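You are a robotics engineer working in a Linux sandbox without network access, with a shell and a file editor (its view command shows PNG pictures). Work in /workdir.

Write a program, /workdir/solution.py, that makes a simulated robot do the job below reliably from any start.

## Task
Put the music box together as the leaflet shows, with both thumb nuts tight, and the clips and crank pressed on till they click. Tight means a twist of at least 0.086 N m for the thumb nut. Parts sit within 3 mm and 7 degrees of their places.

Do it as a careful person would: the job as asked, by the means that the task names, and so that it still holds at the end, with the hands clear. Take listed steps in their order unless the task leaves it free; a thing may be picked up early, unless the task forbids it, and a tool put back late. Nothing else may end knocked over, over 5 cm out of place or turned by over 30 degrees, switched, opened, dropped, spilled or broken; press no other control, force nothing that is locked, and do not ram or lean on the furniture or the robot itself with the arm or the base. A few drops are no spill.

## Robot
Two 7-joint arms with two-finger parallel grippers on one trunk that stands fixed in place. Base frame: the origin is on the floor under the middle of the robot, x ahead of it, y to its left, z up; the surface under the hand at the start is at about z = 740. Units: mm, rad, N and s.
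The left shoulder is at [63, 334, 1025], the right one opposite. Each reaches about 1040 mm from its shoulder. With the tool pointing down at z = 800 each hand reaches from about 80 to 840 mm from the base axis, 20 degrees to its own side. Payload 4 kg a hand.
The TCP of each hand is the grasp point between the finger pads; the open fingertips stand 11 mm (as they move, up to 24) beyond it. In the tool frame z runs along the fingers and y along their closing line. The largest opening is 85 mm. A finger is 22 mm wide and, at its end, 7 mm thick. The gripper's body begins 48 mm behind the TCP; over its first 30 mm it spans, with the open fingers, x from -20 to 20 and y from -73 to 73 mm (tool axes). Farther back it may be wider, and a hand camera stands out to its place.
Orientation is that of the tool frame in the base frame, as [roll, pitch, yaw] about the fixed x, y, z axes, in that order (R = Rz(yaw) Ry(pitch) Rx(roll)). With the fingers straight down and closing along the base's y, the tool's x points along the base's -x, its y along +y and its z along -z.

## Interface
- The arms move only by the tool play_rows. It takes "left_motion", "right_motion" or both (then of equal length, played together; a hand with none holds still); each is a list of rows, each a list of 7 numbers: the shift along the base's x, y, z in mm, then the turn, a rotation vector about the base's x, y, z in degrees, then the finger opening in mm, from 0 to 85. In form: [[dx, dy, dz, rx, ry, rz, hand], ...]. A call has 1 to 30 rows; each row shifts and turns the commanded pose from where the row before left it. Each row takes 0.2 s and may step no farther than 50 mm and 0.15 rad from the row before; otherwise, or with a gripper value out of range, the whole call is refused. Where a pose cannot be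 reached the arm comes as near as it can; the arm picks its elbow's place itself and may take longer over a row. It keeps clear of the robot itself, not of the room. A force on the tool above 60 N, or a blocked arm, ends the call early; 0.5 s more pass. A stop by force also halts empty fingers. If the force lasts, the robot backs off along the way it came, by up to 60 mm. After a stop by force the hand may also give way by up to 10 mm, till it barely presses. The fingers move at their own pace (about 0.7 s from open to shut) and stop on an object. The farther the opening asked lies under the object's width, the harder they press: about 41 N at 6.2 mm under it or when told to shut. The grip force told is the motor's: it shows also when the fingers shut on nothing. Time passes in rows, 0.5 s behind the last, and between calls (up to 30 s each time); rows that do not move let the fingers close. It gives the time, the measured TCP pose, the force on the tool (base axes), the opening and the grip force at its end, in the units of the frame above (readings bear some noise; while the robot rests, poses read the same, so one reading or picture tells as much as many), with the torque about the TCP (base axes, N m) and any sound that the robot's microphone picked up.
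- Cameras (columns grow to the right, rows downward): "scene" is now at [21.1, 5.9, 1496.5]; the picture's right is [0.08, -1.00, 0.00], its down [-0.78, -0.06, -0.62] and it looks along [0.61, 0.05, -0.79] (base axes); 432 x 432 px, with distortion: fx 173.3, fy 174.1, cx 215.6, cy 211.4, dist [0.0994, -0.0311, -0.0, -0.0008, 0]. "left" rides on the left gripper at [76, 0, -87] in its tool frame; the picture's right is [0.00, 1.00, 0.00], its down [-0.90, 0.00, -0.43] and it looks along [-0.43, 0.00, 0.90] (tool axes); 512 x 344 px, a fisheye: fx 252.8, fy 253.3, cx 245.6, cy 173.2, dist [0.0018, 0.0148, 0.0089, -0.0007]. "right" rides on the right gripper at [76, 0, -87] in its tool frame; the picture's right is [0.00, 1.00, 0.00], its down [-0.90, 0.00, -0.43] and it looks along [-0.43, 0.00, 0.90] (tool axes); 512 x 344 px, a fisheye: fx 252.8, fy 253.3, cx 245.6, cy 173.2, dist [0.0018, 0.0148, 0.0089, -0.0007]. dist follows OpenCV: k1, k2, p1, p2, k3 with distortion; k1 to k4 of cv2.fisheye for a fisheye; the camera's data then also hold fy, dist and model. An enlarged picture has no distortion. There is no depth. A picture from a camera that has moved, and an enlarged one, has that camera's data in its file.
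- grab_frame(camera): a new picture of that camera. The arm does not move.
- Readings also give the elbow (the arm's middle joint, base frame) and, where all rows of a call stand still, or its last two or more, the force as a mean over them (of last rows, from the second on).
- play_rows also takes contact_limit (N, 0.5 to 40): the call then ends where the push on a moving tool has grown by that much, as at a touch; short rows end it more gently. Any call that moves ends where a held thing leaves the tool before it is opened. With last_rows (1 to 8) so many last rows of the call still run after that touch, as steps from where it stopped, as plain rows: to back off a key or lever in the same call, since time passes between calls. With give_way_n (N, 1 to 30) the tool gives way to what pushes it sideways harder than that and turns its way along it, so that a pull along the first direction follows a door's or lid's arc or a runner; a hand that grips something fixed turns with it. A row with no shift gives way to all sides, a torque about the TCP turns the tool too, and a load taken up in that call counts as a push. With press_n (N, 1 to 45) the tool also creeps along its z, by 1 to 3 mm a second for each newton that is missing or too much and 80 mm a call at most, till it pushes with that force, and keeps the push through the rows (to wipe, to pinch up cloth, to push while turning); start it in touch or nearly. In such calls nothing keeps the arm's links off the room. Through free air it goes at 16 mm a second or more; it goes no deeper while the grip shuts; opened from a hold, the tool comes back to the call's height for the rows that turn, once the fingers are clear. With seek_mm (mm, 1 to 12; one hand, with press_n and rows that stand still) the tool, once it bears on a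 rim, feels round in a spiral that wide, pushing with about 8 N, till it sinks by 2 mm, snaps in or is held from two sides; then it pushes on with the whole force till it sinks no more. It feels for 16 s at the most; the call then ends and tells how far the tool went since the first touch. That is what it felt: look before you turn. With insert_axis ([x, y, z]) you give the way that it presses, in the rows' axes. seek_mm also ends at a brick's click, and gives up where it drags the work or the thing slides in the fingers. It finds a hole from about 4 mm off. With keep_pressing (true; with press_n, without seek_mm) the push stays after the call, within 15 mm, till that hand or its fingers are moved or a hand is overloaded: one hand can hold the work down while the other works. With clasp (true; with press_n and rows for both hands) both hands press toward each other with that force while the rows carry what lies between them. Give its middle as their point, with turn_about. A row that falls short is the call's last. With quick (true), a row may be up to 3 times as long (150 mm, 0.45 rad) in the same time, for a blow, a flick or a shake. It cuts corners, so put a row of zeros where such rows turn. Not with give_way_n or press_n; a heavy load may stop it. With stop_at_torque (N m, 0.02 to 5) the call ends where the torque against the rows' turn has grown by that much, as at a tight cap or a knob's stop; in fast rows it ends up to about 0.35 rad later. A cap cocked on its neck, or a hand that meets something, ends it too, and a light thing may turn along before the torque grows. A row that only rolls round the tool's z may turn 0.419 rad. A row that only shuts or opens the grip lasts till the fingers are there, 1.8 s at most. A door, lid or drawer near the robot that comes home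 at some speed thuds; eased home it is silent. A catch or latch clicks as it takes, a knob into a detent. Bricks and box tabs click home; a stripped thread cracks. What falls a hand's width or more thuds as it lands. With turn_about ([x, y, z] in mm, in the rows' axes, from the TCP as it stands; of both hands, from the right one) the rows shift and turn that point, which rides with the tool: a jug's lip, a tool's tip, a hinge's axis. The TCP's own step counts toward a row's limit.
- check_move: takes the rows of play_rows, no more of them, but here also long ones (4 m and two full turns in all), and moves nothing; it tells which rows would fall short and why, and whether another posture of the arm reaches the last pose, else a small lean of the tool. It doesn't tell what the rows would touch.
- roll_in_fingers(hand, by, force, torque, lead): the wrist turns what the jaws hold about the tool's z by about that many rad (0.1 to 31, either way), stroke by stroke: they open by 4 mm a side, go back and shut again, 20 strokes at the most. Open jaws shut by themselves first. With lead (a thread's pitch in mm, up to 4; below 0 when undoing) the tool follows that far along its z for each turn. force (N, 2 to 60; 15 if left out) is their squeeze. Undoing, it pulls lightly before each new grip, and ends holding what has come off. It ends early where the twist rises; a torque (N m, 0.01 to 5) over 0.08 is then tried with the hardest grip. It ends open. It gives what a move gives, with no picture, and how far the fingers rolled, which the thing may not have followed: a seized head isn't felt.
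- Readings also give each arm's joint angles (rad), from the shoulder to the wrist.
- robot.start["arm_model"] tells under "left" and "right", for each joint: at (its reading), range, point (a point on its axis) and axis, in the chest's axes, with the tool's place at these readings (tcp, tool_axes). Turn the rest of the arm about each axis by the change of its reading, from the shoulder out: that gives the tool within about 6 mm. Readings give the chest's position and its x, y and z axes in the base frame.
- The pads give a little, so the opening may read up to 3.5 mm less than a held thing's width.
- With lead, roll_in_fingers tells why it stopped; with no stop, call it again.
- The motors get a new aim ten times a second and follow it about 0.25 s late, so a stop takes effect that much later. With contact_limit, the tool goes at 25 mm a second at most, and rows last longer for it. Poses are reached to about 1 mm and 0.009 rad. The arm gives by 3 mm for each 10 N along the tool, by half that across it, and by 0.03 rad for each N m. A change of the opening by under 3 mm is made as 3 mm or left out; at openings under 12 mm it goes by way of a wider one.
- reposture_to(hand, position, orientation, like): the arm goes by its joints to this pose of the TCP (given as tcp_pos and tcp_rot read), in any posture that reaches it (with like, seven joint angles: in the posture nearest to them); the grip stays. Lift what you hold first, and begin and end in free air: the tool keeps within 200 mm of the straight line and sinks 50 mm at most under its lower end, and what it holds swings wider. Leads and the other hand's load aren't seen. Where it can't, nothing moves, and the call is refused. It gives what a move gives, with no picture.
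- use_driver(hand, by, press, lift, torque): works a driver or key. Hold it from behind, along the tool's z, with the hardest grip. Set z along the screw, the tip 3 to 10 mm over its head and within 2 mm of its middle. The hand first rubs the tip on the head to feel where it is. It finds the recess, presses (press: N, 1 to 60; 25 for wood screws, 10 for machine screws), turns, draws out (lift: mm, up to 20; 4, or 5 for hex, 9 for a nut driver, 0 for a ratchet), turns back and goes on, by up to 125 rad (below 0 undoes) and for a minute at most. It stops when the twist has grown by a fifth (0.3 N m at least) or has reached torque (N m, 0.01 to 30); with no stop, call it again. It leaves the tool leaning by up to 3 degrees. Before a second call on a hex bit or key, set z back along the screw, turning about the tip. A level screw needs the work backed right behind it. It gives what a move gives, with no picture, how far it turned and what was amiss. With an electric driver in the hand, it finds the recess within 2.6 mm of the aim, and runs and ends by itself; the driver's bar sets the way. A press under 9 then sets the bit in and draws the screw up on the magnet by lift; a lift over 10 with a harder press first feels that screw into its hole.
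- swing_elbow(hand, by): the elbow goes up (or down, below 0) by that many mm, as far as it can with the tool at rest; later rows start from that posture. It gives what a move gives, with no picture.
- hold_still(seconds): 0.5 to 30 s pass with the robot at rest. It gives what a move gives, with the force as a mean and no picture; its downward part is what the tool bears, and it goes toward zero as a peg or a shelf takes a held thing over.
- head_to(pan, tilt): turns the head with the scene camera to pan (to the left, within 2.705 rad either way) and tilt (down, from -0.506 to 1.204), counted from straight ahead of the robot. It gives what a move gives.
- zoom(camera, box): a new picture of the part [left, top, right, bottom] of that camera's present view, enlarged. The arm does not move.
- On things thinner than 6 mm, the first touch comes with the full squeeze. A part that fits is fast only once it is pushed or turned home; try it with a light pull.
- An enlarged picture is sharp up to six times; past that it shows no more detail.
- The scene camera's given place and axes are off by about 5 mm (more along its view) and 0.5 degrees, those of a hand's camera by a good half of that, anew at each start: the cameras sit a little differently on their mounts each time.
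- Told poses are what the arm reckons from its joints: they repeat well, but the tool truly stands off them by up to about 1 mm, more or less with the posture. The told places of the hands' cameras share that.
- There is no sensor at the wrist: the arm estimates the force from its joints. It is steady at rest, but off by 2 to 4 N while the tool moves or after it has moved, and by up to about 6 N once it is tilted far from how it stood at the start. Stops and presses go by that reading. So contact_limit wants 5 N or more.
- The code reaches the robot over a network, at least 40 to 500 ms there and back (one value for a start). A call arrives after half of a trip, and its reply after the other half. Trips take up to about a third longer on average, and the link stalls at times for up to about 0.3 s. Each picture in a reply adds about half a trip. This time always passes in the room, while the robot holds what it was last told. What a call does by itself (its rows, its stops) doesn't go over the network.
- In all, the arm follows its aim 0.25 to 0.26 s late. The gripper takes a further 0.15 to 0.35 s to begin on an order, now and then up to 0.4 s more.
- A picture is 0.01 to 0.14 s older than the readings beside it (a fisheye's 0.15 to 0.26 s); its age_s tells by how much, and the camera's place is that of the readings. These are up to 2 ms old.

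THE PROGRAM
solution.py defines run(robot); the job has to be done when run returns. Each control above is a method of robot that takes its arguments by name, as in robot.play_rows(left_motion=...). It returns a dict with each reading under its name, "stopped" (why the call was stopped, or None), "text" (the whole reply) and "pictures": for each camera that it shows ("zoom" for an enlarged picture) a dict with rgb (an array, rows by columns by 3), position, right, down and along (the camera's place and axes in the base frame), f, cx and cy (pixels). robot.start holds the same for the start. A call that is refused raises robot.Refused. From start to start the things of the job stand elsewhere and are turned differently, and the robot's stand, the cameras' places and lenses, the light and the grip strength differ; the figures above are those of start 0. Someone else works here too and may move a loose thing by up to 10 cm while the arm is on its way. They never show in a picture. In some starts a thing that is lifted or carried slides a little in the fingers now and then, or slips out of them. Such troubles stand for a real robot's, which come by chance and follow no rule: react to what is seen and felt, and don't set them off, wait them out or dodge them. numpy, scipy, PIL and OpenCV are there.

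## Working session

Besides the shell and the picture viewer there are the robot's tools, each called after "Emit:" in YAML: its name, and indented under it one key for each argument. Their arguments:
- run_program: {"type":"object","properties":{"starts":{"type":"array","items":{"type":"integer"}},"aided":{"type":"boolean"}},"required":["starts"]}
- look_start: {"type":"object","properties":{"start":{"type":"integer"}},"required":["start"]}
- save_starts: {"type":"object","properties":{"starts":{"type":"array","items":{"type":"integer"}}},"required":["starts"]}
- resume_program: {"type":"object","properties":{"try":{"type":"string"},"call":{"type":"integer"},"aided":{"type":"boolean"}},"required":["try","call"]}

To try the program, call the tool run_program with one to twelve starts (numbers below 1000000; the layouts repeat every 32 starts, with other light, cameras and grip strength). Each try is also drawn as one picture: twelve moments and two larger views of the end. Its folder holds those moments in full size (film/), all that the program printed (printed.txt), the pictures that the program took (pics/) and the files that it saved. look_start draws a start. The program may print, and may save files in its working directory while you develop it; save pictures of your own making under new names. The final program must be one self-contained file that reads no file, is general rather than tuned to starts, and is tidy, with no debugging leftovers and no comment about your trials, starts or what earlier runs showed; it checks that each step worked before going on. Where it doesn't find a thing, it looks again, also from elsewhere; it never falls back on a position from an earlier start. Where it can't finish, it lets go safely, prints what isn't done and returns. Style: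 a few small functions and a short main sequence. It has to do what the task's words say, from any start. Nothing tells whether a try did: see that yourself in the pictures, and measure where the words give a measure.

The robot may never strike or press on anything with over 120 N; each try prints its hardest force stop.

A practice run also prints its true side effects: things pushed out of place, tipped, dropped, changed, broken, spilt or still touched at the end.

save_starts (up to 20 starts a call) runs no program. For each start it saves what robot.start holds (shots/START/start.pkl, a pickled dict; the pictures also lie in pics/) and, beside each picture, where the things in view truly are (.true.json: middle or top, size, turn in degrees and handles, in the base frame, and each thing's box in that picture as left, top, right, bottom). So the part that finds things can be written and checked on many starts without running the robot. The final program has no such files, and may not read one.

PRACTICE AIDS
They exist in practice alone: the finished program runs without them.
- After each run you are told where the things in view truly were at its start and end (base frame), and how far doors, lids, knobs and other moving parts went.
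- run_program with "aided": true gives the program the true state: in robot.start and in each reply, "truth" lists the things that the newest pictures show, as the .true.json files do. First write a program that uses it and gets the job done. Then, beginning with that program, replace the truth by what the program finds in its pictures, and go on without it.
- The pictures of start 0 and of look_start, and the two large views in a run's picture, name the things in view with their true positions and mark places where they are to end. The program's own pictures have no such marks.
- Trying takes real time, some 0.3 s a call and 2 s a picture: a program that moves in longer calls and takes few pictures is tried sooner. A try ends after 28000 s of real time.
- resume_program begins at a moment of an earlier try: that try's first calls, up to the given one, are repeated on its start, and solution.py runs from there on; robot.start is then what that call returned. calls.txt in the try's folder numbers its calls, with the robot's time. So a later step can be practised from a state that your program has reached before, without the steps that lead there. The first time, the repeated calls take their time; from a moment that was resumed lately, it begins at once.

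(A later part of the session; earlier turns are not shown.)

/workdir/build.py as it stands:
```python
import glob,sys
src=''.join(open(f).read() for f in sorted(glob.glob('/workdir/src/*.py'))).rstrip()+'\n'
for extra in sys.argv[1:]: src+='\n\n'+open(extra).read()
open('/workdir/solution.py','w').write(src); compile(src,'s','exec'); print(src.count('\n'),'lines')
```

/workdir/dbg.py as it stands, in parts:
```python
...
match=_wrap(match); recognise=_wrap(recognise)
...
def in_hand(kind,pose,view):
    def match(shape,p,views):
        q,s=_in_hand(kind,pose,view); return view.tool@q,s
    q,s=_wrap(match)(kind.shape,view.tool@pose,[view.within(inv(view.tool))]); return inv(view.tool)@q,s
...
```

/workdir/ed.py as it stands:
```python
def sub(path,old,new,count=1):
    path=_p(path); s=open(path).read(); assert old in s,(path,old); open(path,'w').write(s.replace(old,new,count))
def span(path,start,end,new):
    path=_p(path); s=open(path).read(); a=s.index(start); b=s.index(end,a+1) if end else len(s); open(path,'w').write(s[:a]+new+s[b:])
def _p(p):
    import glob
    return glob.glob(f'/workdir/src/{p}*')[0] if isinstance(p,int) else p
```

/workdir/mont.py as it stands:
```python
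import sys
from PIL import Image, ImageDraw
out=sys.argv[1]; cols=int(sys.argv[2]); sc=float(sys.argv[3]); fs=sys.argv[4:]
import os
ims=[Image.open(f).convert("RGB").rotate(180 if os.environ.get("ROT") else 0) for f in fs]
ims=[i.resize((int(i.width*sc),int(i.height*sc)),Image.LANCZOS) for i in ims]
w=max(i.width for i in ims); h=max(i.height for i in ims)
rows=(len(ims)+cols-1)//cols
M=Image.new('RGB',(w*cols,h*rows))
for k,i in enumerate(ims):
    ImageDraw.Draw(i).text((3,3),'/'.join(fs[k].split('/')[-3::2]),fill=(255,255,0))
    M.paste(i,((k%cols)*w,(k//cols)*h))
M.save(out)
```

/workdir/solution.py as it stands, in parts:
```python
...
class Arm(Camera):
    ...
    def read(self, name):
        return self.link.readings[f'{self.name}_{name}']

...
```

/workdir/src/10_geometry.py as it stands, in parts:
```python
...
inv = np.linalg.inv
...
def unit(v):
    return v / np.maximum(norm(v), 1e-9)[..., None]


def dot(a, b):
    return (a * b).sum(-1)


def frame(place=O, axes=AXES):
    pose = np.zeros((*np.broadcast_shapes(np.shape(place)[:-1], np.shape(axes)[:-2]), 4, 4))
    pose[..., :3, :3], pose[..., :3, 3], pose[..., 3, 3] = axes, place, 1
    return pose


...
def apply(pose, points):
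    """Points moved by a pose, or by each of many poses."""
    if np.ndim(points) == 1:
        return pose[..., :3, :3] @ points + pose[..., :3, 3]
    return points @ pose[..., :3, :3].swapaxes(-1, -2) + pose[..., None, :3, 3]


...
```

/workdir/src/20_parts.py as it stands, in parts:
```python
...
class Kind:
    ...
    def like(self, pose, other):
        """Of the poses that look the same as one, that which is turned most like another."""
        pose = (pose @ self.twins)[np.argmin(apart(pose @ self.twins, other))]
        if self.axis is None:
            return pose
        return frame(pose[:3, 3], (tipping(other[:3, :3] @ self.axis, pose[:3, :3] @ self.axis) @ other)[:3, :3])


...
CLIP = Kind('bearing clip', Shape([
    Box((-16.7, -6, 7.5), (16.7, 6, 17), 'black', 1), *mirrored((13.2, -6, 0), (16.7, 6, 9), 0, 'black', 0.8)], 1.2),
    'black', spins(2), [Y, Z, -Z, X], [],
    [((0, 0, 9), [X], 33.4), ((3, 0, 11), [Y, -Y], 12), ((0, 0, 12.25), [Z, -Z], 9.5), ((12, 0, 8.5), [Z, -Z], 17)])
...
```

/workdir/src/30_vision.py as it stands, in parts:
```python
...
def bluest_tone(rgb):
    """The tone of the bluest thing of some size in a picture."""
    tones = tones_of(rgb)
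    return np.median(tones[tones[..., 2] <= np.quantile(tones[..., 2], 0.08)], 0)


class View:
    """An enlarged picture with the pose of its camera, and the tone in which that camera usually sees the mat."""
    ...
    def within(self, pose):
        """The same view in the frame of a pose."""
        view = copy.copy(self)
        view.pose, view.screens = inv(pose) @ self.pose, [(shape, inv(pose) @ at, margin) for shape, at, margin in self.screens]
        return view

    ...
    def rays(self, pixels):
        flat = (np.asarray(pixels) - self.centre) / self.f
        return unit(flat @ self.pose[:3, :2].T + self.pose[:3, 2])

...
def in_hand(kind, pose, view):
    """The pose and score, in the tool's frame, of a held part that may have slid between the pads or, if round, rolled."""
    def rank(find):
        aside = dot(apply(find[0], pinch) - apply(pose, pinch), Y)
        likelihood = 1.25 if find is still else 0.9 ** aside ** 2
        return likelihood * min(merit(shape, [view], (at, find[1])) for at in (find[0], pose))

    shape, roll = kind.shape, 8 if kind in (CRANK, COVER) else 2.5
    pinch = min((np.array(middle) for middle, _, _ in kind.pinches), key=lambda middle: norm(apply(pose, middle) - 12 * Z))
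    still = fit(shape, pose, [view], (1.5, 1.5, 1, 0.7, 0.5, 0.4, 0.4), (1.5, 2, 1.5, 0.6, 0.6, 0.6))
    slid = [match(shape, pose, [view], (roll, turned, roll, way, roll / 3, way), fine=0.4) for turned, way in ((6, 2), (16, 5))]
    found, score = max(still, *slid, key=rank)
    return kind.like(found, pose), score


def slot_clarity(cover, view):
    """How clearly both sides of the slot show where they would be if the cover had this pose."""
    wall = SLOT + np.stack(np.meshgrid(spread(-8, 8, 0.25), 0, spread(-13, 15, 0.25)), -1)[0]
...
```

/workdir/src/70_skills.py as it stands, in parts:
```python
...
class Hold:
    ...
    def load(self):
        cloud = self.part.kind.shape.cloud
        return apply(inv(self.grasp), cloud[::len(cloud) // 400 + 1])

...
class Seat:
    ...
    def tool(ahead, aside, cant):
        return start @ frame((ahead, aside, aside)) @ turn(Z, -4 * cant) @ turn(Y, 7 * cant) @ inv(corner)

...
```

```bash
cd /workdir && rm -f v/a.png && grep -n "match clip" runs/046_start99/log.txt | head -12 | cut -c1-120; ls runs/050_start119/pics | sed -n 1,12p; ls runs/050_start119/pics | wc -l; python3 mont.py v/a.png 2 1 runs/050_start119/d039.jpg runs/050_start119/d041.jpg runs/050_start126/d048.jpg runs/049_start111/d048.jpg
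```

```text
128:  d37 match clip 0.94 at [-92.   291.63   6.19] moved [-0.03 -0.35  0.35] [-0.03 -0.59 -0.03]
133:  d38 match clip 0.91 at [-93.65 290.82  33.52] moved [-2.32 -1.04 -2.24] [-0.05  2.55  0.32]
135:  d39 match clip 0.90 at [-120.02  313.65   36.15] moved [ 0.   -0.05 -0.06] [ 0.27  0.08 -0.03]
148:  d41 match clip 0.96 at [-118.85  316.03    5.27] moved [-0.49  0.05  0.35] [-4.84  1.88 -0.3 ]
153:  d42 match clip 0.92 at [-117.31  314.4    36.19] moved [ 0.73 -1.4   1.36] [-8.32 -0.61 -0.65]
155:  d43 match clip 0.91 at [ 18.39  50.62 113.33] moved [-0.    0.22 -0.31] [ 0.86 -0.05  0.02]
158:  d45 match clip 0.89 at [15.47 52.12 96.35] moved [0.02 0.19 0.08] [-0.85 -0.12 -0.1 ]
161:  d47 match clip 0.90 at [15.6  46.28 86.4 ] moved [-0.09 -3.7   0.24] [ 0.17  0.06 -2.79]
186:  d50 match clip 0.84 at [17.5  52.98 76.18] moved [-0.27  3.2  -0.68] [-2.01  0.8   2.89]
190:  d52 match clip 0.88 at [16.95 52.75 76.17] moved [-0.15  3.39 -0.53] [-0.58  0.47  2.99]
203:  d55 match clip 0.96 at [16.5  54.08 76.12] moved [0.54 0.69 0.64] [ 1.83 -0.73  0.72]
208:  d56 match clip 0.82 at [ 16.22  53.29 105.82] moved [ 0.29 -1.05  0.52] [ 8.06  0.14 -0.17]
000_left.json
000_left.png
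000_right.json
000_right.png
000_scene.json
000_scene.png
006_zoom.json
006_zoom.png
007_zoom.json
007_zoom.png
008_zoom.json
008_zoom.png
466
```

View /workdir/v/a.png

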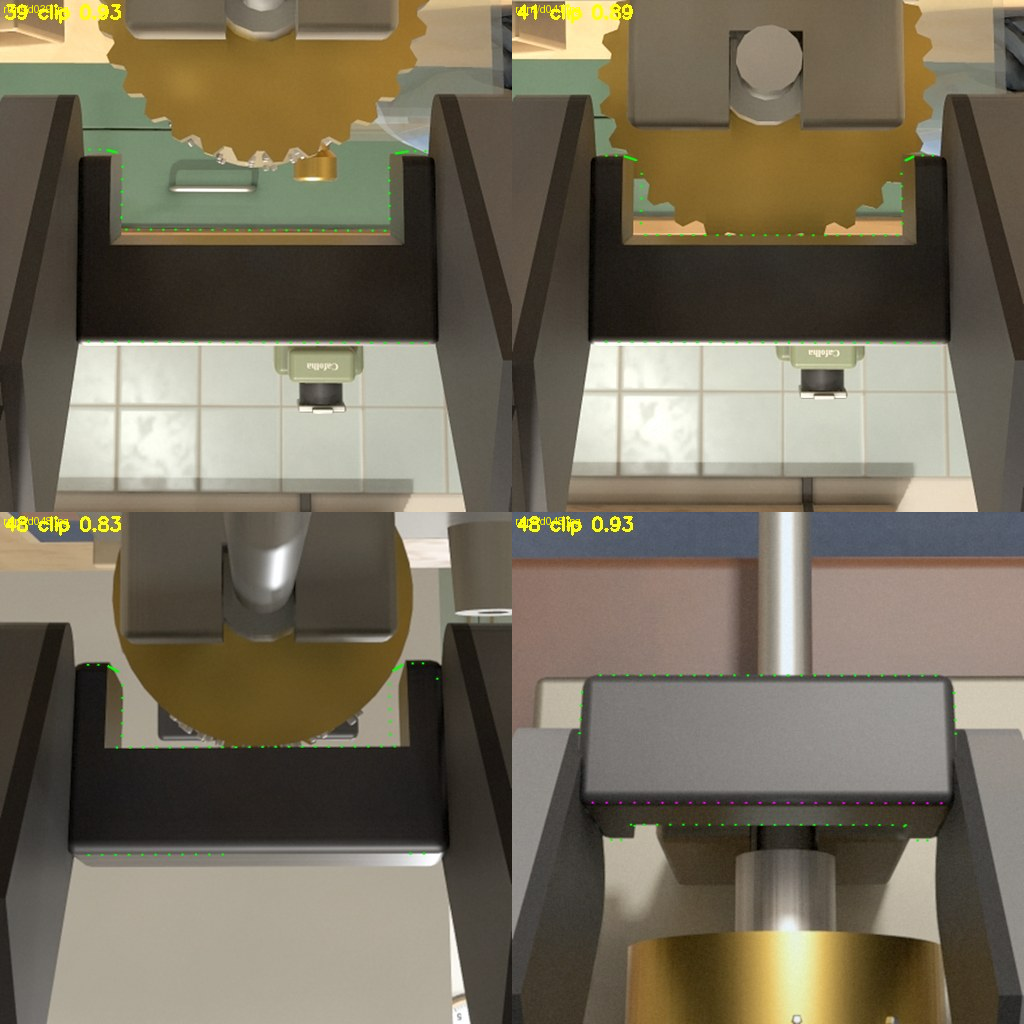

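```bash
cd /workdir && python3 - <<'E'
from ed import *
sub(30,"""    found, score = max(still, *slid, key=rank)
    return kind.like(found, pose), score
""","""    found, score = max(still, *slid, key=rank)
    found, sight = kind.like(found, pose), unit(apply(pose, pinch) - view.eye)
    if kind is CLIP and abs(view.tool[2, :3] @ sight) < 0.5:    # its outline tells little of its distance, and it slides downward
        found = frame(dot(apply(pose - found, pinch), sight) * sight) @ found
    return found, score
""")
E
awk 'length>130' src/*.py; cat dv.py | head -20; ls runs/050_start119/pics | sed -n 95,135p | grep png | tr '\n' ' '; cat runs/050_start119/pics/152_zoom.json; sed -n 148,156p runs/050_start119/calls.txt | cut -c1-300; cat dev.py | head -30
```

```text
# dev: loads src and adds drawing + dimension fitting
from dev import *
import os
for _f in sorted(glob.glob('/workdir/src/*.py')): exec(compile(open(_f).read(),_f,'exec'))
def draw(view,items,crop=None,size=500,gamma=.75):
    pts=[]
    for shape,pose in items:
        p,t,w=shape.outline(apply(inv(pose),view.eye)); p=apply(pose,p); s=view.shows(p); pts.append((view.project(p[s]),w[s]))
    im=(255*(view.rgb/255)**gamma).astype(np.uint8)
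    if crop and len(pts[0][0]):
        a=pts[0][0]; c=(a.min(0)+a.max(0))/2; h=(a.max(0)-a.min(0)).max()/2*crop
    else: c=view.size/2; h=view.size.max()/2
    k=size/2/h; M=np.array([[k,0,size/2-k*c[0]],[0,k,size/2-k*c[1]]])
    im=cv2.warpAffine(im,M,(size,size),flags=cv2.INTER_CUBIC)
    for a,w in pts:
        for (u,v),ww in zip(a@M[:,:2].T+M[:,2],w): cv2.circle(im,(int(u*16),int(v*16)),10,(0,255,0) if ww>.9 else (255,0,255),-1,cv2.LINE_AA,4)
    return im
def fit_dims(make,dims,groups,free,iters=4,reaches=(2,1.5,1,.7),faint=.02):
    """groups: list of [pose,[views]]; each has own pose"""
    dims=dict(dims)
124_zoom.png 126_zoom.png 127_zoom.png 131_zoom.png 138_zoom.png 140_zoom.png 141_zoom.png 145_zoom.png 150_zoom.png 153_zoom.png 162_zoom.png 164_zoom.png 170_zoom.png 175_zoom.png 178_zoom.png 179_zoom.png 181_zoom.png 182_zoom.png 184_zoom.png 185_zoom.png 148 455.4 s play_rows
149 455.7 s zoom
150 456.9 s zoom
151 458.9 s play_rows
152 459.2 s zoom
153 460.3 s zoom
154 462.1 s play_rows
155 464.3 s play_rows
156 466.5 s play_rows
import os; os.environ.setdefault("OPENBLAS_NUM_THREADS","1")
import json,glob,numpy as np,cv2
from PIL import Image
from scipy.spatial.transform import Rotation as Rot
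np.set_printoptions(precision=2,suppress=True,linewidth=170)
def load(f):
    f=f.replace('.png','').replace('.json','')
    d=json.load(open(f+'.json'))
    for k in ('position','right','down','along'): d[k]=np.array(d[k],float)
    d['rgb']=np.array(Image.open(f+'.png').convert('RGB')); return d
def zooms(run): return [load(f) for f in sorted(glob.glob(run+'/pics/*_zoom.png'),key=lambda f:int(f.split('/')[-1].split('_')[0]))]
def proj(p,P):
    d=np.asarray(P,float)-p['position']; z=d@p['along']
    return np.stack([p['cx']+p['f']*(d@p['right'])/z,p['cy']+p['f']*(d@p['down'])/z],-1)
def ortho(p,o,a,b,ra,rb,s=4,grid=10,gamma=1):
    A,B=np.meshgrid(np.arange(ra[0],ra[1],1/s),np.arange(rb[0],rb[1],1/s))
    uv=proj(p,np.array(o,float)+A[...,None]*np.array(a)+B[...,None]*np.array(b)).astype(np.float32)
    im=cv2.remap(p['rgb'],uv[...,0],uv[...,1],cv2.INTER_CUBIC)
    im=(255*(im/255)**gamma).astype(np.uint8); ov=im.copy()
    for v in np.arange(np.ceil(ra[0]/grid)*grid,ra[1],grid):
        x=int(round((v-ra[0])*s)); cv2.line(ov,(x,0),(x,9999),(0,255,0),1)
    for v in np.arange(np.ceil(rb[0]/grid)*grid,rb[1],grid):
        y=int(round((v-rb[0])*s)); cv2.line(ov,(0,y),(9999,y),(0,255,0),1)
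    im=cv2.addWeighted(im,.7,ov,.3,0)
    for v in np.arange(np.ceil(ra[0]/grid)*grid,ra[1],grid): cv2.putText(im,'%d'%v,(int((v-ra[0])*s)+1,10),0,.35,(255,255,0))
    for v in np.arange(np.ceil(rb[0]/grid)*grid,rb[1],grid): cv2.putText(im,'%d'%v,(1,int((v-rb[0])*s)-1),0,.35,(255,255,0))
    return im
def sheet(ims,cols,out='v/a.png',sc=1):
    if sc!=1: ims=[cv2.resize(i,None,fx=sc,fy=sc,interpolation=cv2.INTER_AREA) for i in ims]
    w=max(i.shape[1] for i in ims); h=max(i.shape[0] for i in ims)cat: runs/050_start119/pics/152_zoom.json: No such file or directory
```

```bash
cd /workdir && cat > t_clip.py <<'E'
from dv import *
import re
run='runs/050_start119'
files=sorted(glob.glob(run+'/pics/*_zoom.png'),key=lambda f:int(f.split('/')[-1].split('_')[0]))[:110]
small={f:cv2.resize((255*(np.array(Image.open(f).convert('RGB'))/255)**.75),(32,32),interpolation=cv2.INTER_AREA) for f in files}
def find(n):
    im=cv2.resize(np.array(Image.open(f'{run}/d{n:03d}.jpg'),float),(32,32),interpolation=cv2.INTER_AREA)
    return min(files,key=lambda f:np.abs(small[f]-im).mean())
mount=frame((76,0,-87),np.column_stack([Y,unit(np.array([-.9,0,-.43])),unit(np.array([-.43,0,.9]))]))
def view_of(n):
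    p=load(find(n)); v=View(p,bluest_tone(p['rgb'])); v.tool=v.pose@inv(mount); return v
v=view_of(39)
c=v.eye+v.rays(np.array([256.,250.]))*128
pose,s=match(CLIP.shape,frame(c-CLIP.shape.middle),[v],(4,4,6,3,6,3),fine=.4); print(s,apply(pose,CLIP.shape.middle)-v.eye)
prior=inv(v.tool)@pose
for n in (37,39,41):
    v=view_of(n); q,s=in_hand(CLIP,prior,v.within(v.tool))
    print(n,find(n),round(s,2),v.tool[:3,:3]@(apply(q,CLIP.shape.middle)-apply(prior,CLIP.shape.middle)))
    off=inv(v.tool)@frame((0,1,3))@v.tool@prior; q,s=in_hand(CLIP,off,v.within(v.tool))
    print('   prior off by (0,1,3):',round(s,2),v.tool[:3,:3]@(apply(q,CLIP.shape.middle)-apply(prior,CLIP.shape.middle)))
E
python3 t_clip.py
```

```text
0.9376811129731576 [ -13.8  -136.14    4.32]
37 runs/050_start119/pics/178_zoom.png 0.93 [ 0.04 -0.01  0.08]
   prior off by (0,1,3): 0.93 [0.08 0.81 0.03]
39 runs/050_start119/pics/181_zoom.png 0.94 [ 0. -0.  0.]
   prior off by (0,1,3): 0.94 [ 0.08  0.81 -0.04]
41 runs/050_start119/pics/184_zoom.png 0.9 [ 0.01 -0.01  0.23]
   prior off by (0,1,3): 0.92 [0.19 0.75 0.17]
```

```bash
cd /workdir && python3 build.py && wc -l solution.py && awk 'length>130' solution.py | wc -l && python3 -c "import solution" && grep -n -i -E "open\(|truth|debug|pickle|log\(" solution.py | head; python3 - <<'E'
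import ast,re
s=open('/workdir/solution.py').read(); t=ast.parse(s)
names=[n.name for n in ast.walk(t) if isinstance(n,(ast.FunctionDef,ast.ClassDef))]+[x.id for n in t.body if isinstance(n,ast.Assign) for x in ast.walk(n) if isinstance(x,ast.Name) and isinstance(x.ctx,ast.Store)]
print('unused:',[n for n in set(names) if len(re.findall(r'\b'+n+r'\b',s))<2])
E
```

```text
1908 lines
1908 solution.py
0
490:    return np.log(cv2.GaussianBlur(np.float32(rgb), (0, 0), 0.7) + 8) @ np.array([[1 / 3, 1, 0], [1 / 3, -1, 1], [1 / 3, 0, -1]])
793:    tones = np.log(cv2.remap(view.rgb, view.project(apply(cover, wall)).astype(np.float32), None, cv2.INTER_LINEAR) + 8)
unused: ['run']
```

Emit:
run_program:
  starts: [132,133,134,135,137,138,139,140,142,144,145,146]

```text
start 132: the program ran to its end; ended at 1492 s after 463 calls; force stops 0; side effects: none; picture: runs/051_start132/film.png
truly, at the start (base frame, mm): pin cylinder middle [642.0, 200.0, 772.0], turned 0.0 degrees; comb block middle [448.0, -125.0, 758.0], turned -57.0 degrees; steel comb middle [459.0, 108.0, 759.0], turned -90.0 degrees; flywheel middle [497.0, -264.0, 767.0], turned 150.0 degrees; trinket drawer middle [471.0, -510.0, 763.0], turned 41.0 degrees; clear cover middle [620.0, -391.0, 789.0], turned -90.0 degrees; bearing clip middle [592.0, 82.0, 754.0], turned -145.0 degrees; bearing clip middle [398.0, 211.0, 754.0], turned -179.0 degrees; thumb nut middle [475.0, -3.0, 755.0], turned -67.0 degrees; thumb nut middle [397.0, -22.0, 755.0], turned -155.0 degrees; crank middle [540.0, -390.0, 763.0], turned -179.0 degrees; music box case middle [589.0, -102.0, 789.0], turned -90.0 degrees; music box work board middle [544.0, -102.0, 758.0], turned -90.0 degrees; music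 box leaflet middle [844.0, -129.0, 873.0], turned -83.0 degrees
truly, at the end (base frame, mm): pin cylinder middle [610.0, -137.0, 818.0], turned 180.0 degrees; comb block middle [558.0, -112.0, 804.0], turned -90.0 degrees; steel comb middle [569.0, -112.0, 817.0], turned -90.0 degrees; flywheel middle [565.0, -35.0, 813.0], turned 76.0 degrees; trinket drawer middle [547.0, -103.0, 769.0], turned -90.0 degrees; clear cover middle [592.0, -104.0, 828.0], turned -90.0 degrees; bearing clip middle [609.0, -54.0, 825.0], turned 89.0 degrees; bearing clip middle [609.0, -166.0, 825.0], turned -90.0 degrees; thumb nut middle [557.0, -88.0, 827.0], turned 136.0 degrees; thumb nut middle [557.0, -136.0, 827.0], turned 155.0 degrees; crank middle [608.0, -236.0, 806.0], turned 0.0 degrees
Trying again: the right arm was stopped in row 5 (right hand): the held thing left the tool; the commanded pose is now the measured one.
The music box is put together.

start 133: the program ran to its end; ended at 1777 s after 611 calls; force stops 0; side effects: none; picture: runs/051_start133/film.png
truly, at the start (base frame, mm): pin cylinder middle [639.0, 376.0, 772.0], turned 0.0 degrees; comb block middle [381.0, 75.0, 758.0], turned -165.0 degrees; steel comb middle [456.0, 284.0, 759.0], turned -90.0 degrees; flywheel middle [710.0, 167.0, 759.0], turned 126.0 degrees; trinket drawer middle [457.0, -299.0, 767.0], turned 100.0 degrees; clear cover middle [615.0, -297.0, 789.0], turned 115.0 degrees; bearing clip middle [564.0, 201.0, 754.0], turned -79.0 degrees; bearing clip middle [405.0, 219.0, 754.0], turned -153.0 degrees; thumb nut middle [552.0, 387.0, 755.0], turned 85.0 degrees; thumb nut middle [486.0, 354.0, 755.0], turned -109.0 degrees; crank middle [447.0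, -201.0, 767.0], turned -90.0 degrees; music box work board middle [540.0, 75.0, 758.0], turned -90.0 degrees; music box case middle [585.0, 75.0, 789.0], turned -90.0 degrees
truly, at the end (base frame, mm): pin cylinder middle [606.0, 39.0, 818.0], turned 179.0 degrees; comb block middle [554.0, 65.0, 804.0], turned -91.0 degrees; steel comb middle [565.0, 65.0, 817.0], turned -91.0 degrees; flywheel middle [563.0, 142.0, 813.0], turned -175.0 degrees; trinket drawer middle [544.0, 73.0, 769.0], turned -91.0 degrees; clear cover middle [589.0, 72.0, 828.0], turned -91.0 degrees; bearing clip middle [605.0, 10.0, 825.0], turned -90.0 degrees; bearing clip middle [607.0, 122.0, 825.0], turned 88.0 degrees; thumb nut middle [555.0, 89.0, 827.0], turned 21.0 degrees; thumb nut middle [554.0, 41.0, 827.0], turned 150.0 degrees; crank middle [603.0, -60.0, 806.0], turned -1.0 degrees
Trying again: the bearing clip does not go in.
The music box is put together.

start 134: the program ran to its end; ended at 1716 s after 550 calls; force stops 0; side effects: none; picture: runs/051_start134/film.png
truly, at the start (base frame, mm): pin cylinder middle [703.0, 346.0, 772.0], turned 0.0 degrees; comb block middle [546.0, 358.0, 758.0], turned -130.0 degrees; steel comb middle [520.0, 254.0, 759.0], turned -90.0 degrees; flywheel middle [429.0, 51.0, 759.0], turned -4.0 degrees; trinket drawer middle [748.0, -303.0, 761.0], turned 164.0 degrees; clear cover middle [638.0, -323.0, 789.0], turned 89.0 degrees; bearing clip middle [465.0, 327.0, 754.0], turned 111.0 degrees; bearing clip middle [716.0, 208.0, 754.0], turned -131.0 degrees; thumb nut middle [527.0, 168.0, 755.0], turned 13.0 degrees; thumb nut middle [519.0, 447.0, 755.0], turned 126.0 degrees; crank middle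 [474.0, -237.0, 763.0], turned -42.0 degrees; music box case middle [649.0, 44.0, 789.0], turned -90.0 degrees; music box work board middle [604.0, 44.0, 758.0], turned -90.0 degrees
truly, at the end (base frame, mm): pin cylinder middle [672.0, 12.0, 818.0], turned 1.0 degrees; comb block middle [621.0, 36.0, 804.0], turned -89.0 degrees; steel comb middle [632.0, 37.0, 817.0], turned -89.0 degrees; flywheel middle [628.0, 113.0, 813.0], turned 42.0 degrees; trinket drawer middle [610.0, 44.0, 769.0], turned -89.0 degrees; clear cover middle [655.0, 45.0, 828.0], turned -89.0 degrees; bearing clip middle [672.0, 95.0, 825.0], turned -89.0 degrees; bearing clip middle [673.0, -17.0, 825.0], turned -88.0 degrees; thumb nut middle [620.0, 60.0, 827.0], turned -86.0 degrees; thumb nut middle [621.0, 12.0, 827.0], turned -20.0 degrees; crank middle [674.0, -87.0, 806.0], turned 1.0 degrees
Trying again: the bearing clip is not in its seat.
The music box is put together.

start 135: the program ran to its end; ended at 1562 s after 541 calls; force stops 0; side effects: none; picture: runs/051_start135/film.png
truly, at the start (base frame, mm): pin cylinder middle [658.0, 246.0, 772.0], turned -5.0 degrees; comb block middle [396.0, 112.0, 758.0], turned 89.0 degrees; steel comb middle [468.0, 171.0, 759.0], turned -95.0 degrees; flywheel middle [475.0, -276.0, 767.0], turned -20.0 degrees; trinket drawer middle [447.0, -389.0, 767.0], turned -5.0 degrees; clear cover middle [649.0, -365.0, 789.0], turned 6.0 degrees; bearing clip middle [687.0, 26.0, 754.0], turned 49.0 degrees; bearing clip middle [601.0, 390.0, 748.0], turned 69.0 degrees; thumb nut middle [395.0, 379.0, 748.0], turned -164.0 degrees; thumb nut middle [408.0, 282.0, 755.0], turned 86.0 degrees; crank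 middle [517.0, -361.0, 763.0], turned -157.0 degrees; music box case middle [578.0, -49.0, 789.0], turned -95.0 degrees; music box work board middle [533.0, -46.0, 758.0], turned -95.0 degrees
truly, at the end (base frame, mm): pin cylinder middle [596.0, -84.0, 818.0], turned -5.0 degrees; comb block middle [547.0, -55.0, 804.0], turned 85.0 degrees; steel comb middle [557.0, -55.0, 817.0], turned -95.0 degrees; flywheel middle [561.0, 21.0, 813.0], turned -20.0 degrees; trinket drawer middle [537.0, -46.0, 769.0], turned -95.0 degrees; clear cover middle [580.0, -49.0, 828.0], turned -95.0 degrees; bearing clip middle [603.0, -1.0, 825.0], turned 85.0 degrees; bearing clip middle [594.0, -113.0, 825.0], turned -96.0 degrees; thumb nut middle [544.0, -79.0, 827.0], turned -119.0 degrees; thumb nut middle [548.0, -31.0, 827.0], turned 115.0 degrees; crank middle [589.0, -183.0, 806.0], turned -5.0 degrees
Trying again: the bearing clip is not in its seat.
The music box is put together.

start 137: the program ran to its end; ended at 1428 s after 484 calls; force stops 0; side effects: none; picture: runs/051_start137/film.png
truly, at the start (base frame, mm): pin cylinder middle [666.0, 299.0, 772.0], turned 1.0 degrees; comb block middle [736.0, 230.0, 756.0], turned -126.0 degrees; steel comb middle [484.0, 204.0, 759.0], turned -89.0 degrees; flywheel middle [747.0, -36.0, 759.0], turned 110.0 degrees; trinket drawer middle [472.0, -410.0, 761.0], turned -141.0 degrees; clear cover middle [670.0, -353.0, 789.0], turned 108.0 degrees; bearing clip middle [420.0, 108.0, 754.0], turned -2.0 degrees; bearing clip middle [399.0, 356.0, 752.0], turned -179.0 degrees; thumb nut middle [584.0, 222.0, 755.0], turned -141.0 degrees; thumb nut middle [657.0, 176.0, 755.0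], turned 157.0 degrees; crank middle [464.0, -276.0, 763.0], turned 166.0 degrees; music box case middle [617.0, -4.0, 789.0], turned -89.0 degrees; music box work board middle [572.0, -5.0, 758.0], turned -89.0 degrees
truly, at the end (base frame, mm): pin cylinder middle [638.0, -38.0, 818.0], turned 1.0 degrees; comb block middle [586.0, -14.0, 804.0], turned -89.0 degrees; steel comb middle [596.0, -14.0, 817.0], turned -90.0 degrees; flywheel middle [592.0, 63.0, 813.0], turned -158.0 degrees; trinket drawer middle [575.0, -7.0, 769.0], turned -89.0 degrees; clear cover middle [618.0, -5.0, 828.0], turned -89.0 degrees; bearing clip middle [636.0, 44.0, 825.0], turned 91.0 degrees; bearing clip middle [638.0, -68.0, 825.0], turned -89.0 degrees; thumb nut middle [585.0, 10.0, 827.0], turned 129.0 degrees; thumb nut middle [586.0, -38.0, 827.0], turned -164.0 degrees; crank middle [640.0, -138.0, 806.0], turned 1.0 degrees
The music box is put together.

start 138: the program ran to its end; ended at 1516 s after 516 calls; force stops 0; side effects: none; picture: runs/051_start138/film.png
truly, at the start (base frame, mm): pin cylinder middle [704.0, 227.0, 772.0], turned 3.0 degrees; comb block middle [482.0, -42.0, 758.0], turned -19.0 degrees; steel comb middle [526.0, 126.0, 759.0], turned -87.0 degrees; flywheel middle [515.0, -112.0, 767.0], turned -54.0 degrees; trinket drawer middle [533.0, -508.0, 761.0], turned -127.0 degrees; clear cover middle [690.0, -401.0, 789.0], turned 60.0 degrees; bearing clip middle [439.0, 142.0, 748.0], turned 11.0 degrees; bearing clip middle [525.0, 251.0, 754.0], turned -78.0 degrees; thumb nut middle [771.0, 91.0, 755.0], turned -9.0 degrees; thumb nut middle [507.0, 47.0, 755.0], turned 123.0 degrees; crank middle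 [528.0, -397.0, 763.0], turned 156.0 degrees; music box case middle [666.0, -77.0, 789.0], turned -87.0 degrees; music box work board middle [621.0, -79.0, 758.0], turned -87.0 degrees
truly, at the end (base frame, mm): pin cylinder middle [686.0, -112.0, 818.0], turned 0.0 degrees; comb block middle [634.0, -86.0, 804.0], turned -90.0 degrees; steel comb middle [645.0, -86.0, 817.0], turned -90.0 degrees; flywheel middle [642.0, -9.0, 813.0], turned -148.0 degrees; trinket drawer middle [624.0, -78.0, 769.0], turned -90.0 degrees; clear cover middle [668.0, -79.0, 828.0], turned -90.0 degrees; bearing clip middle [685.0, -141.0, 825.0], turned -89.0 degrees; bearing clip middle [686.0, -29.0, 825.0], turned 90.0 degrees; thumb nut middle [633.0, -110.0, 827.0], turned 15.0 degrees; thumb nut middle [634.0, -62.0, 827.0], turned 102.0 degrees; crank middle [686.0, -211.0, 806.0], turned 0.0 degrees
Trying again: the thumb nut is no longer where it was.
The music box is put together.

start 139: the program ran to its end; ended at 1569 s after 502 calls; force stops 0; side effects: none; picture: runs/051_start139/film.png
truly, at the start (base frame, mm): pin cylinder middle [744.0, 309.0, 772.0], turned -4.0 degrees; comb block middle [460.0, 96.0, 757.0], turned 0.0 degrees; steel comb middle [554.0, 232.0, 759.0], turned -95.0 degrees; flywheel middle [626.0, -180.0, 767.0], turned 144.0 degrees; trinket drawer middle [598.0, -309.0, 761.0], turned -97.0 degrees; clear cover middle [742.0, -324.0, 789.0], turned 57.0 degrees; bearing clip middle [614.0, 324.0, 754.0], turned -9.0 degrees; bearing clip middle [566.0, 371.0, 754.0], turned 1.0 degrees; thumb nut middle [757.0, 170.0, 755.0], turned 96.0 degrees; thumb nut middle [494.0, 56.0, 755.0], turned 84.0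 degrees; crank middle [487.0, -367.0, 763.0], turned -159.0 degrees; music box case middle [666.0, 13.0, 789.0], turned -95.0 degrees; music box work board middle [621.0, 16.0, 758.0], turned -95.0 degrees
truly, at the end (base frame, mm): pin cylinder middle [682.0, -23.0, 818.0], turned -5.0 degrees; comb block middle [632.0, 6.0, 804.0], turned -96.0 degrees; steel comb middle [643.0, 5.0, 817.0], turned -95.0 degrees; flywheel middle [646.0, 82.0, 813.0], turned -156.0 degrees; trinket drawer middle [622.0, 14.0, 769.0], turned -95.0 degrees; clear cover middle [666.0, 12.0, 828.0], turned -95.0 degrees; bearing clip middle [679.0, -52.0, 825.0], turned -93.0 degrees; bearing clip middle [688.0, 60.0, 825.0], turned 85.0 degrees; thumb nut middle [630.0, -18.0, 827.0], turned 97.0 degrees; thumb nut middle [634.0, 30.0, 827.0], turned 130.0 degrees; crank middle [673.0, -122.0, 806.0], turned -5.0 degrees
The music box is put together.

start 140: the program ran to its end; ended at 1700 s after 565 calls; force stops 0; side effects: none; picture: runs/051_start140/film.png
truly, at the start (base frame, mm): pin cylinder middle [695.0, 354.0, 772.0], turned -1.0 degrees; comb block middle [482.0, 49.0, 758.0], turned 144.0 degrees; steel comb middle [511.0, 265.0, 759.0], turned -91.0 degrees; flywheel middle [762.0, 109.0, 759.0], turned -7.0 degrees; trinket drawer middle [463.0, -353.0, 761.0], turned -175.0 degrees; clear cover middle [698.0, -324.0, 788.0], turned -2.0 degrees; bearing clip middle [777.0, 179.0, 748.0], turned -10.0 degrees; bearing clip middle [452.0, 401.0, 754.0], turned -64.0 degrees; thumb nut middle [546.0, 468.0, 755.0], turned 100.0 degrees; thumb nut middle [643.0, 255.0, 755.0], turned -81.0 degrees; crank middle [569.0, -246.0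, 763.0], turned 68.0 degrees; music box case middle [637.0, 53.0, 789.0], turned -91.0 degrees; music box work board middle [592.0, 54.0, 758.0], turned -91.0 degrees
truly, at the end (base frame, mm): pin cylinder middle [659.0, 20.0, 818.0], turned 0.0 degrees; comb block middle [607.0, 45.0, 804.0], turned -90.0 degrees; steel comb middle [618.0, 45.0, 817.0], turned -90.0 degrees; flywheel middle [615.0, 122.0, 813.0], turned 53.0 degrees; trinket drawer middle [597.0, 53.0, 769.0], turned -90.0 degrees; clear cover middle [642.0, 53.0, 828.0], turned -90.0 degrees; bearing clip middle [659.0, -10.0, 825.0], turned -89.0 degrees; bearing clip middle [659.0, 102.0, 825.0], turned 89.0 degrees; thumb nut middle [607.0, 69.0, 827.0], turned 64.0 degrees; thumb nut middle [607.0, 21.0, 827.0], turned -165.0 degrees; crank middle [659.0, -80.0, 806.0], turned 0.0 degrees
Trying again: the clear cover does not sit right.
The music box is put together.

start 142: the program ran to its end; ended at 1979 s after 603 calls; force stops 0; side effects: none; picture: runs/051_start142/film.png
truly, at the start (base frame, mm): pin cylinder middle [710.0, 228.0, 772.0], turned -2.0 degrees; comb block middle [450.0, 192.0, 758.0], turned 88.0 degrees; steel comb middle [524.0, 143.0, 759.0], turned -92.0 degrees; flywheel middle [765.0, -284.0, 759.0], turned 50.0 degrees; trinket drawer middle [485.0, -437.0, 765.0], turned -173.0 degrees; clear cover middle [625.0, -424.0, 789.0], turned 99.0 degrees; bearing clip middle [483.0, 255.0, 754.0], turned 153.0 degrees; bearing clip middle [764.0, 329.0, 754.0], turned -42.0 degrees; thumb nut middle [630.0, 74.0, 755.0], turned -169.0 degrees; thumb nut middle [739.0, 101.0, 755.0], turned 101.0 degrees; crank middle [744.0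, -348.0, 755.0], turned -95.0 degrees; music box work board middle [601.0, -70.0, 758.0], turned -92.0 degrees; music box case middle [646.0, -71.0, 789.0], turned -92.0 degrees
truly, at the end (base frame, mm): pin cylinder middle [666.0, -107.0, 818.0], turned -2.0 degrees; comb block middle [616.0, -79.0, 804.0], turned 88.0 degrees; steel comb middle [626.0, -80.0, 817.0], turned -92.0 degrees; flywheel middle [626.0, -3.0, 813.0], turned 110.0 degrees; trinket drawer middle [605.0, -72.0, 769.0], turned -92.0 degrees; clear cover middle [650.0, -72.0, 828.0], turned -92.0 degrees; bearing clip middle [665.0, -136.0, 825.0], turned -90.0 degrees; bearing clip middle [669.0, -24.0, 825.0], turned 88.0 degrees; thumb nut middle [616.0, -56.0, 827.0], turned -102.0 degrees; thumb nut middle [614.0, -104.0, 827.0], turned 54.0 degrees; crank middle [663.0, -206.0, 806.0], turned -2.0 degrees
Trying again: the bearing clip does not go in.
The music box is put together.

start 144: the program ran to its end; ended at 1580 s after 532 calls; force stops 0; side effects: none; picture: runs/051_start144/film.png
truly, at the start (base frame, mm): pin cylinder middle [687.0, 348.0, 772.0], turned -2.0 degrees; comb block middle [733.0, 193.0, 758.0], turned -109.0 degrees; steel comb middle [501.0, 262.0, 759.0], turned -92.0 degrees; flywheel middle [430.0, 145.0, 767.0], turned 175.0 degrees; trinket drawer middle [517.0, -278.0, 765.0], turned -14.0 degrees; clear cover middle [723.0, -308.0, 787.0], turned -125.0 degrees; bearing clip middle [587.0, 370.0, 754.0], turned -3.0 degrees; bearing clip middle [541.0, 354.0, 754.0], turned 69.0 degrees; thumb nut middle [526.0, 184.0, 755.0], turned -17.0 degrees; thumb nut middle [631.0, 479.0, 748.0], turned 171.0 degrees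; crank middle [475.0, -369.0, 752.0], turned -74.0 degrees; music box case middle [623.0, 48.0, 789.0], turned -92.0 degrees; music box work board middle [578.0, 50.0, 758.0], turned -92.0 degrees
truly, at the end (base frame, mm): pin cylinder middle [642.0, 14.0, 818.0], turned -2.0 degrees; comb block middle [591.0, 40.0, 804.0], turned -92.0 degrees; steel comb middle [602.0, 40.0, 817.0], turned -92.0 degrees; flywheel middle [601.0, 118.0, 813.0], turned 55.0 degrees; trinket drawer middle [581.0, 49.0, 769.0], turned -92.0 degrees; clear cover middle [626.0, 48.0, 828.0], turned -92.0 degrees; bearing clip middle [641.0, -15.0, 825.0], turned -91.0 degrees; bearing clip middle [645.0, 97.0, 825.0], turned 88.0 degrees; thumb nut middle [592.0, 65.0, 827.0], turned 33.0 degrees; thumb nut middle [590.0, 17.0, 827.0], turned -7.0 degrees; crank middle [640.0, -85.0, 806.0], turned -2.0 degrees
The music box is put together.

start 145: the program ran to its end; ended at 1579 s after 506 calls; force stops 0; side effects: none; picture: runs/051_start145/film.png
truly, at the start (base frame, mm): pin cylinder middle [671.0, 263.0, 772.0], turned 7.0 degrees; comb block middle [526.0, 51.0, 758.0], turned 131.0 degrees; steel comb middle [500.0, 151.0, 759.0], turned -83.0 degrees; flywheel middle [658.0, -177.0, 767.0], turned -107.0 degrees; trinket drawer middle [542.0, -453.0, 764.0], turned -107.0 degrees; clear cover middle [720.0, -306.0, 789.0], turned 0.0 degrees; bearing clip middle [465.0, 268.0, 754.0], turned -95.0 degrees; bearing clip middle [727.0, 110.0, 754.0], turned 95.0 degrees; thumb nut middle [454.0, 129.0, 755.0], turned 16.0 degrees; thumb nut middle [568.0, 292.0, 755.0], turned -47.0 degrees; crank middle [632.0, -445.0, 763.0], turned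 -120.0 degrees; music box work board middle [608.0, -48.0, 758.0], turned -83.0 degrees; music box case middle [652.0, -43.0, 789.0], turned -83.0 degrees
truly, at the end (base frame, mm): pin cylinder middle [672.0, -75.0, 818.0], turned 5.0 degrees; comb block middle [618.0, -55.0, 804.0], turned 95.0 degrees; steel comb middle [630.0, -53.0, 817.0], turned -85.0 degrees; flywheel middle [620.0, 23.0, 813.0], turned -138.0 degrees; trinket drawer middle [608.0, -47.0, 769.0], turned -85.0 degrees; clear cover middle [652.0, -43.0, 828.0], turned -85.0 degrees; bearing clip middle [675.0, -104.0, 825.0], turned -85.0 degrees; bearing clip middle [665.0, 8.0, 825.0], turned 94.0 degrees; thumb nut middle [616.0, -31.0, 827.0], turned 44.0 degrees; thumb nut middle [621.0, -79.0, 827.0], turned -6.0 degrees; crank middle [681.0, -174.0, 806.0], turned 5.0 degrees
The music box is put together.

start 146: the program ran to its end; ended at 1328 s after 460 calls; force stops 0; side effects: none; picture: runs/051_start146/film.png
truly, at the start (base frame, mm): pin cylinder middle [628.0, 290.0, 772.0], turned 2.0 degrees; comb block middle [705.0, -98.0, 757.0], turned 6.0 degrees; steel comb middle [447.0, 193.0, 759.0], turned -88.0 degrees; flywheel middle [398.0, -450.0, 759.0], turned 50.0 degrees; trinket drawer middle [498.0, -385.0, 767.0], turned -102.0 degrees; clear cover middle [675.0, -373.0, 789.0], turned 169.0 degrees; bearing clip middle [585.0, 155.0, 754.0], turned -36.0 degrees; bearing clip middle [387.0, 314.0, 754.0], turned 11.0 degrees; thumb nut middle [658.0, 138.0, 755.0], turned 91.0 degrees; thumb nut middle [494.0, 128.0, 755.0], turned -60.0 degrees; crank middle [484.0, -297.0, 763.0], turned -72.0 degrees; music box case middle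 [582.0, -13.0, 789.0], turned -88.0 degrees; music box work board middle [537.0, -15.0, 758.0], turned -88.0 degrees; music box leaflet middle [888.0, 74.0, 873.0], turned -85.0 degrees
truly, at the end (base frame, mm): pin cylinder middle [604.0, -46.0, 818.0], turned 2.0 degrees; comb block middle [552.0, -23.0, 804.0], turned 92.0 degrees; steel comb middle [563.0, -22.0, 817.0], turned -88.0 degrees; flywheel middle [556.0, 55.0, 813.0], turned -65.0 degrees; trinket drawer middle [541.0, -15.0, 769.0], turned -88.0 degrees; clear cover middle [585.0, -14.0, 828.0], turned -88.0 degrees; bearing clip middle [605.0, -75.0, 825.0], turned -87.0 degrees; bearing clip middle [601.0, 37.0, 825.0], turned 92.0 degrees; thumb nut middle [550.0, 1.0, 827.0], turned 14.0 degrees; thumb nut middle [552.0, -47.0, 827.0], turned 8.0 degrees; crank middle [607.0, -145.0, 806.0], turned 2.0 degrees
The music box is put together.
```

```bash
cd /workdir && cp solution.py keep/solution_051_plain.py && mkdir -p keep/src_051 && cp src/*.py keep/src_051/ && ls runs/051_start140 runs/051_start140/film && cat runs/051_start140/printed.txt
```

```text
runs/051_start140:
calls.txt
film
film.png
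pics
printed.txt
solution.py

runs/051_start140/film:
00_0s.png
01_50s.png
02_82s.png
03_149s.png
04_237s.png
05_342s.png
06_460s.png
07_664s.png
08_929s.png
09_1306s.png
10_1456s.png
11_1700s.png
Trying again: the clear cover does not sit right.
The music box is put together.
```

View /workdir/runs/051_start140/film.png

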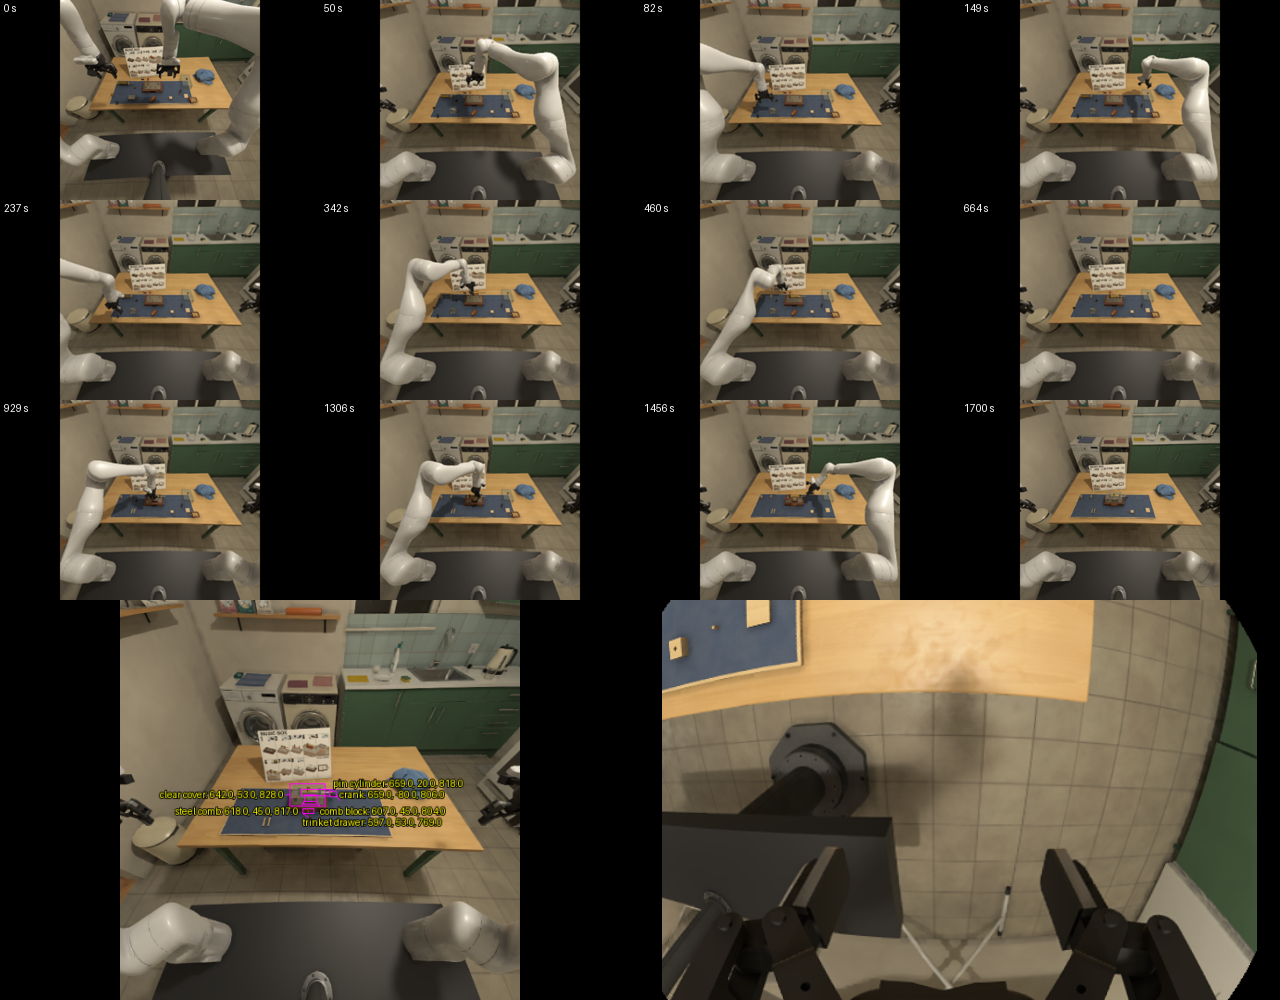

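```bash
cd /workdir && cat > m_end.py <<'E'
import numpy as np
names='cyl block comb fly drawer cover clipL clipR nutL nutR crank'.split()
D={132:[610,-137,558,-112,569,-112,565,-35,547,-103,592,-104,609,-54,609,-166,557,-88,557,-136,608,-236],
133:[606,39,554,65,565,65,563,142,544,73,589,72,607,122,605,10,555,89,554,41,603,-60],
134:[672,12,621,36,632,37,628,113,610,44,655,45,672,95,673,-17,620,60,621,12,674,-87],
135:[596,-84,547,-55,557,-55,561,21,537,-46,580,-49,603,-1,594,-113,548,-31,544,-79,589,-183],
137:[638,-38,586,-14,596,-14,592,63,575,-7,618,-5,636,44,638,-68,585,10,586,-38,640,-138],
138:[686,-112,634,-86,645,-86,642,-9,624,-78,668,-79,686,-29,685,-141,634,-62,633,-110,686,-211],
139:[682,-23,632,6,643,5,646,82,622,14,666,12,688,60,679,-52,634,30,630,-18,673,-122],
140:[659,20,607,45,618,45,615,122,597,53,642,53,659,102,659,-10,607,69,607,21,659,-80],
142:[666,-107,616,-79,626,-80,626,-3,605,-72,650,-72,669,-24,665,-136,616,-56,614,-104,663,-206],
144:[642,14,591,40,602,40,601,118,581,49,626,48,645,97,641,-15,592,65,590,17,640,-85],
145:[672,-75,618,-55,630,-53,620,23,608,-47,652,-43,665,8,675,-104,616,-31,621,-79,681,-174],
146:[604,-46,552,-23,563,-22,556,55,541,-15,585,-14,601,37,605,-75,550,1,552,-47,607,-145]}
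N=np.array([(18,-33.5),(-34,-8),(-22.9,-8),(-26,69),(-44.1,0),(0,0),(18,50),(18,-62),(-34,16),(-34,-32),(18,-132.1)])
ref=[3,6,7,8,9]
for s,v in D.items():
    P=np.array(v,float).reshape(-1,2); p=P[:,0]+1j*P[:,1]; n=N[:,0]+1j*N[:,1]
    r=np.vdot(n[ref]-n[ref].mean(),p[ref]-p[ref].mean()); r/=abs(r)
    e=np.abs((p-p[ref].mean())/r+n[ref].mean()-n)
    print(s,'yaw %.1f'%np.degrees(np.angle(r)),'worst %.1f mm (%s)'%(e.max(),names[e.argmax()]))
E
python3 m_end.py; rm -f v/a.png; python3 - <<'E'
import glob,subprocess
fs=[]
for s in (132,133,134,135,137,138,139,140,142,144,145,146):
    z=sorted(glob.glob(f'/workdir/runs/051_start{s}/pics/*_zoom.png'),key=lambda f:int(f.split('/')[-1].split('_')[0])); fs.append(z[-1][9:])
subprocess.run(['python3','mont.py','v/a.png','4','0.62',*fs],cwd='/workdir')
E
```

```text
132 yaw 0.0 worst 1.1 mm (cyl)
133 yaw -0.9 worst 1.2 mm (crank)
134 yaw 0.6 worst 1.2 mm (cyl)
135 yaw -4.7 worst 1.1 mm (cover)
137 yaw 0.8 worst 1.4 mm (cover)
138 yaw -0.6 worst 2.0 mm (crank)
139 yaw -4.6 worst 0.9 mm (drawer)
140 yaw -0.2 worst 1.1 mm (cover)
142 yaw -2.2 worst 1.4 mm (cover)
144 yaw -1.9 worst 1.4 mm (crank)
145 yaw 5.1 worst 0.8 mm (comb)
146 yaw 2.1 worst 1.0 mm (block)
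```

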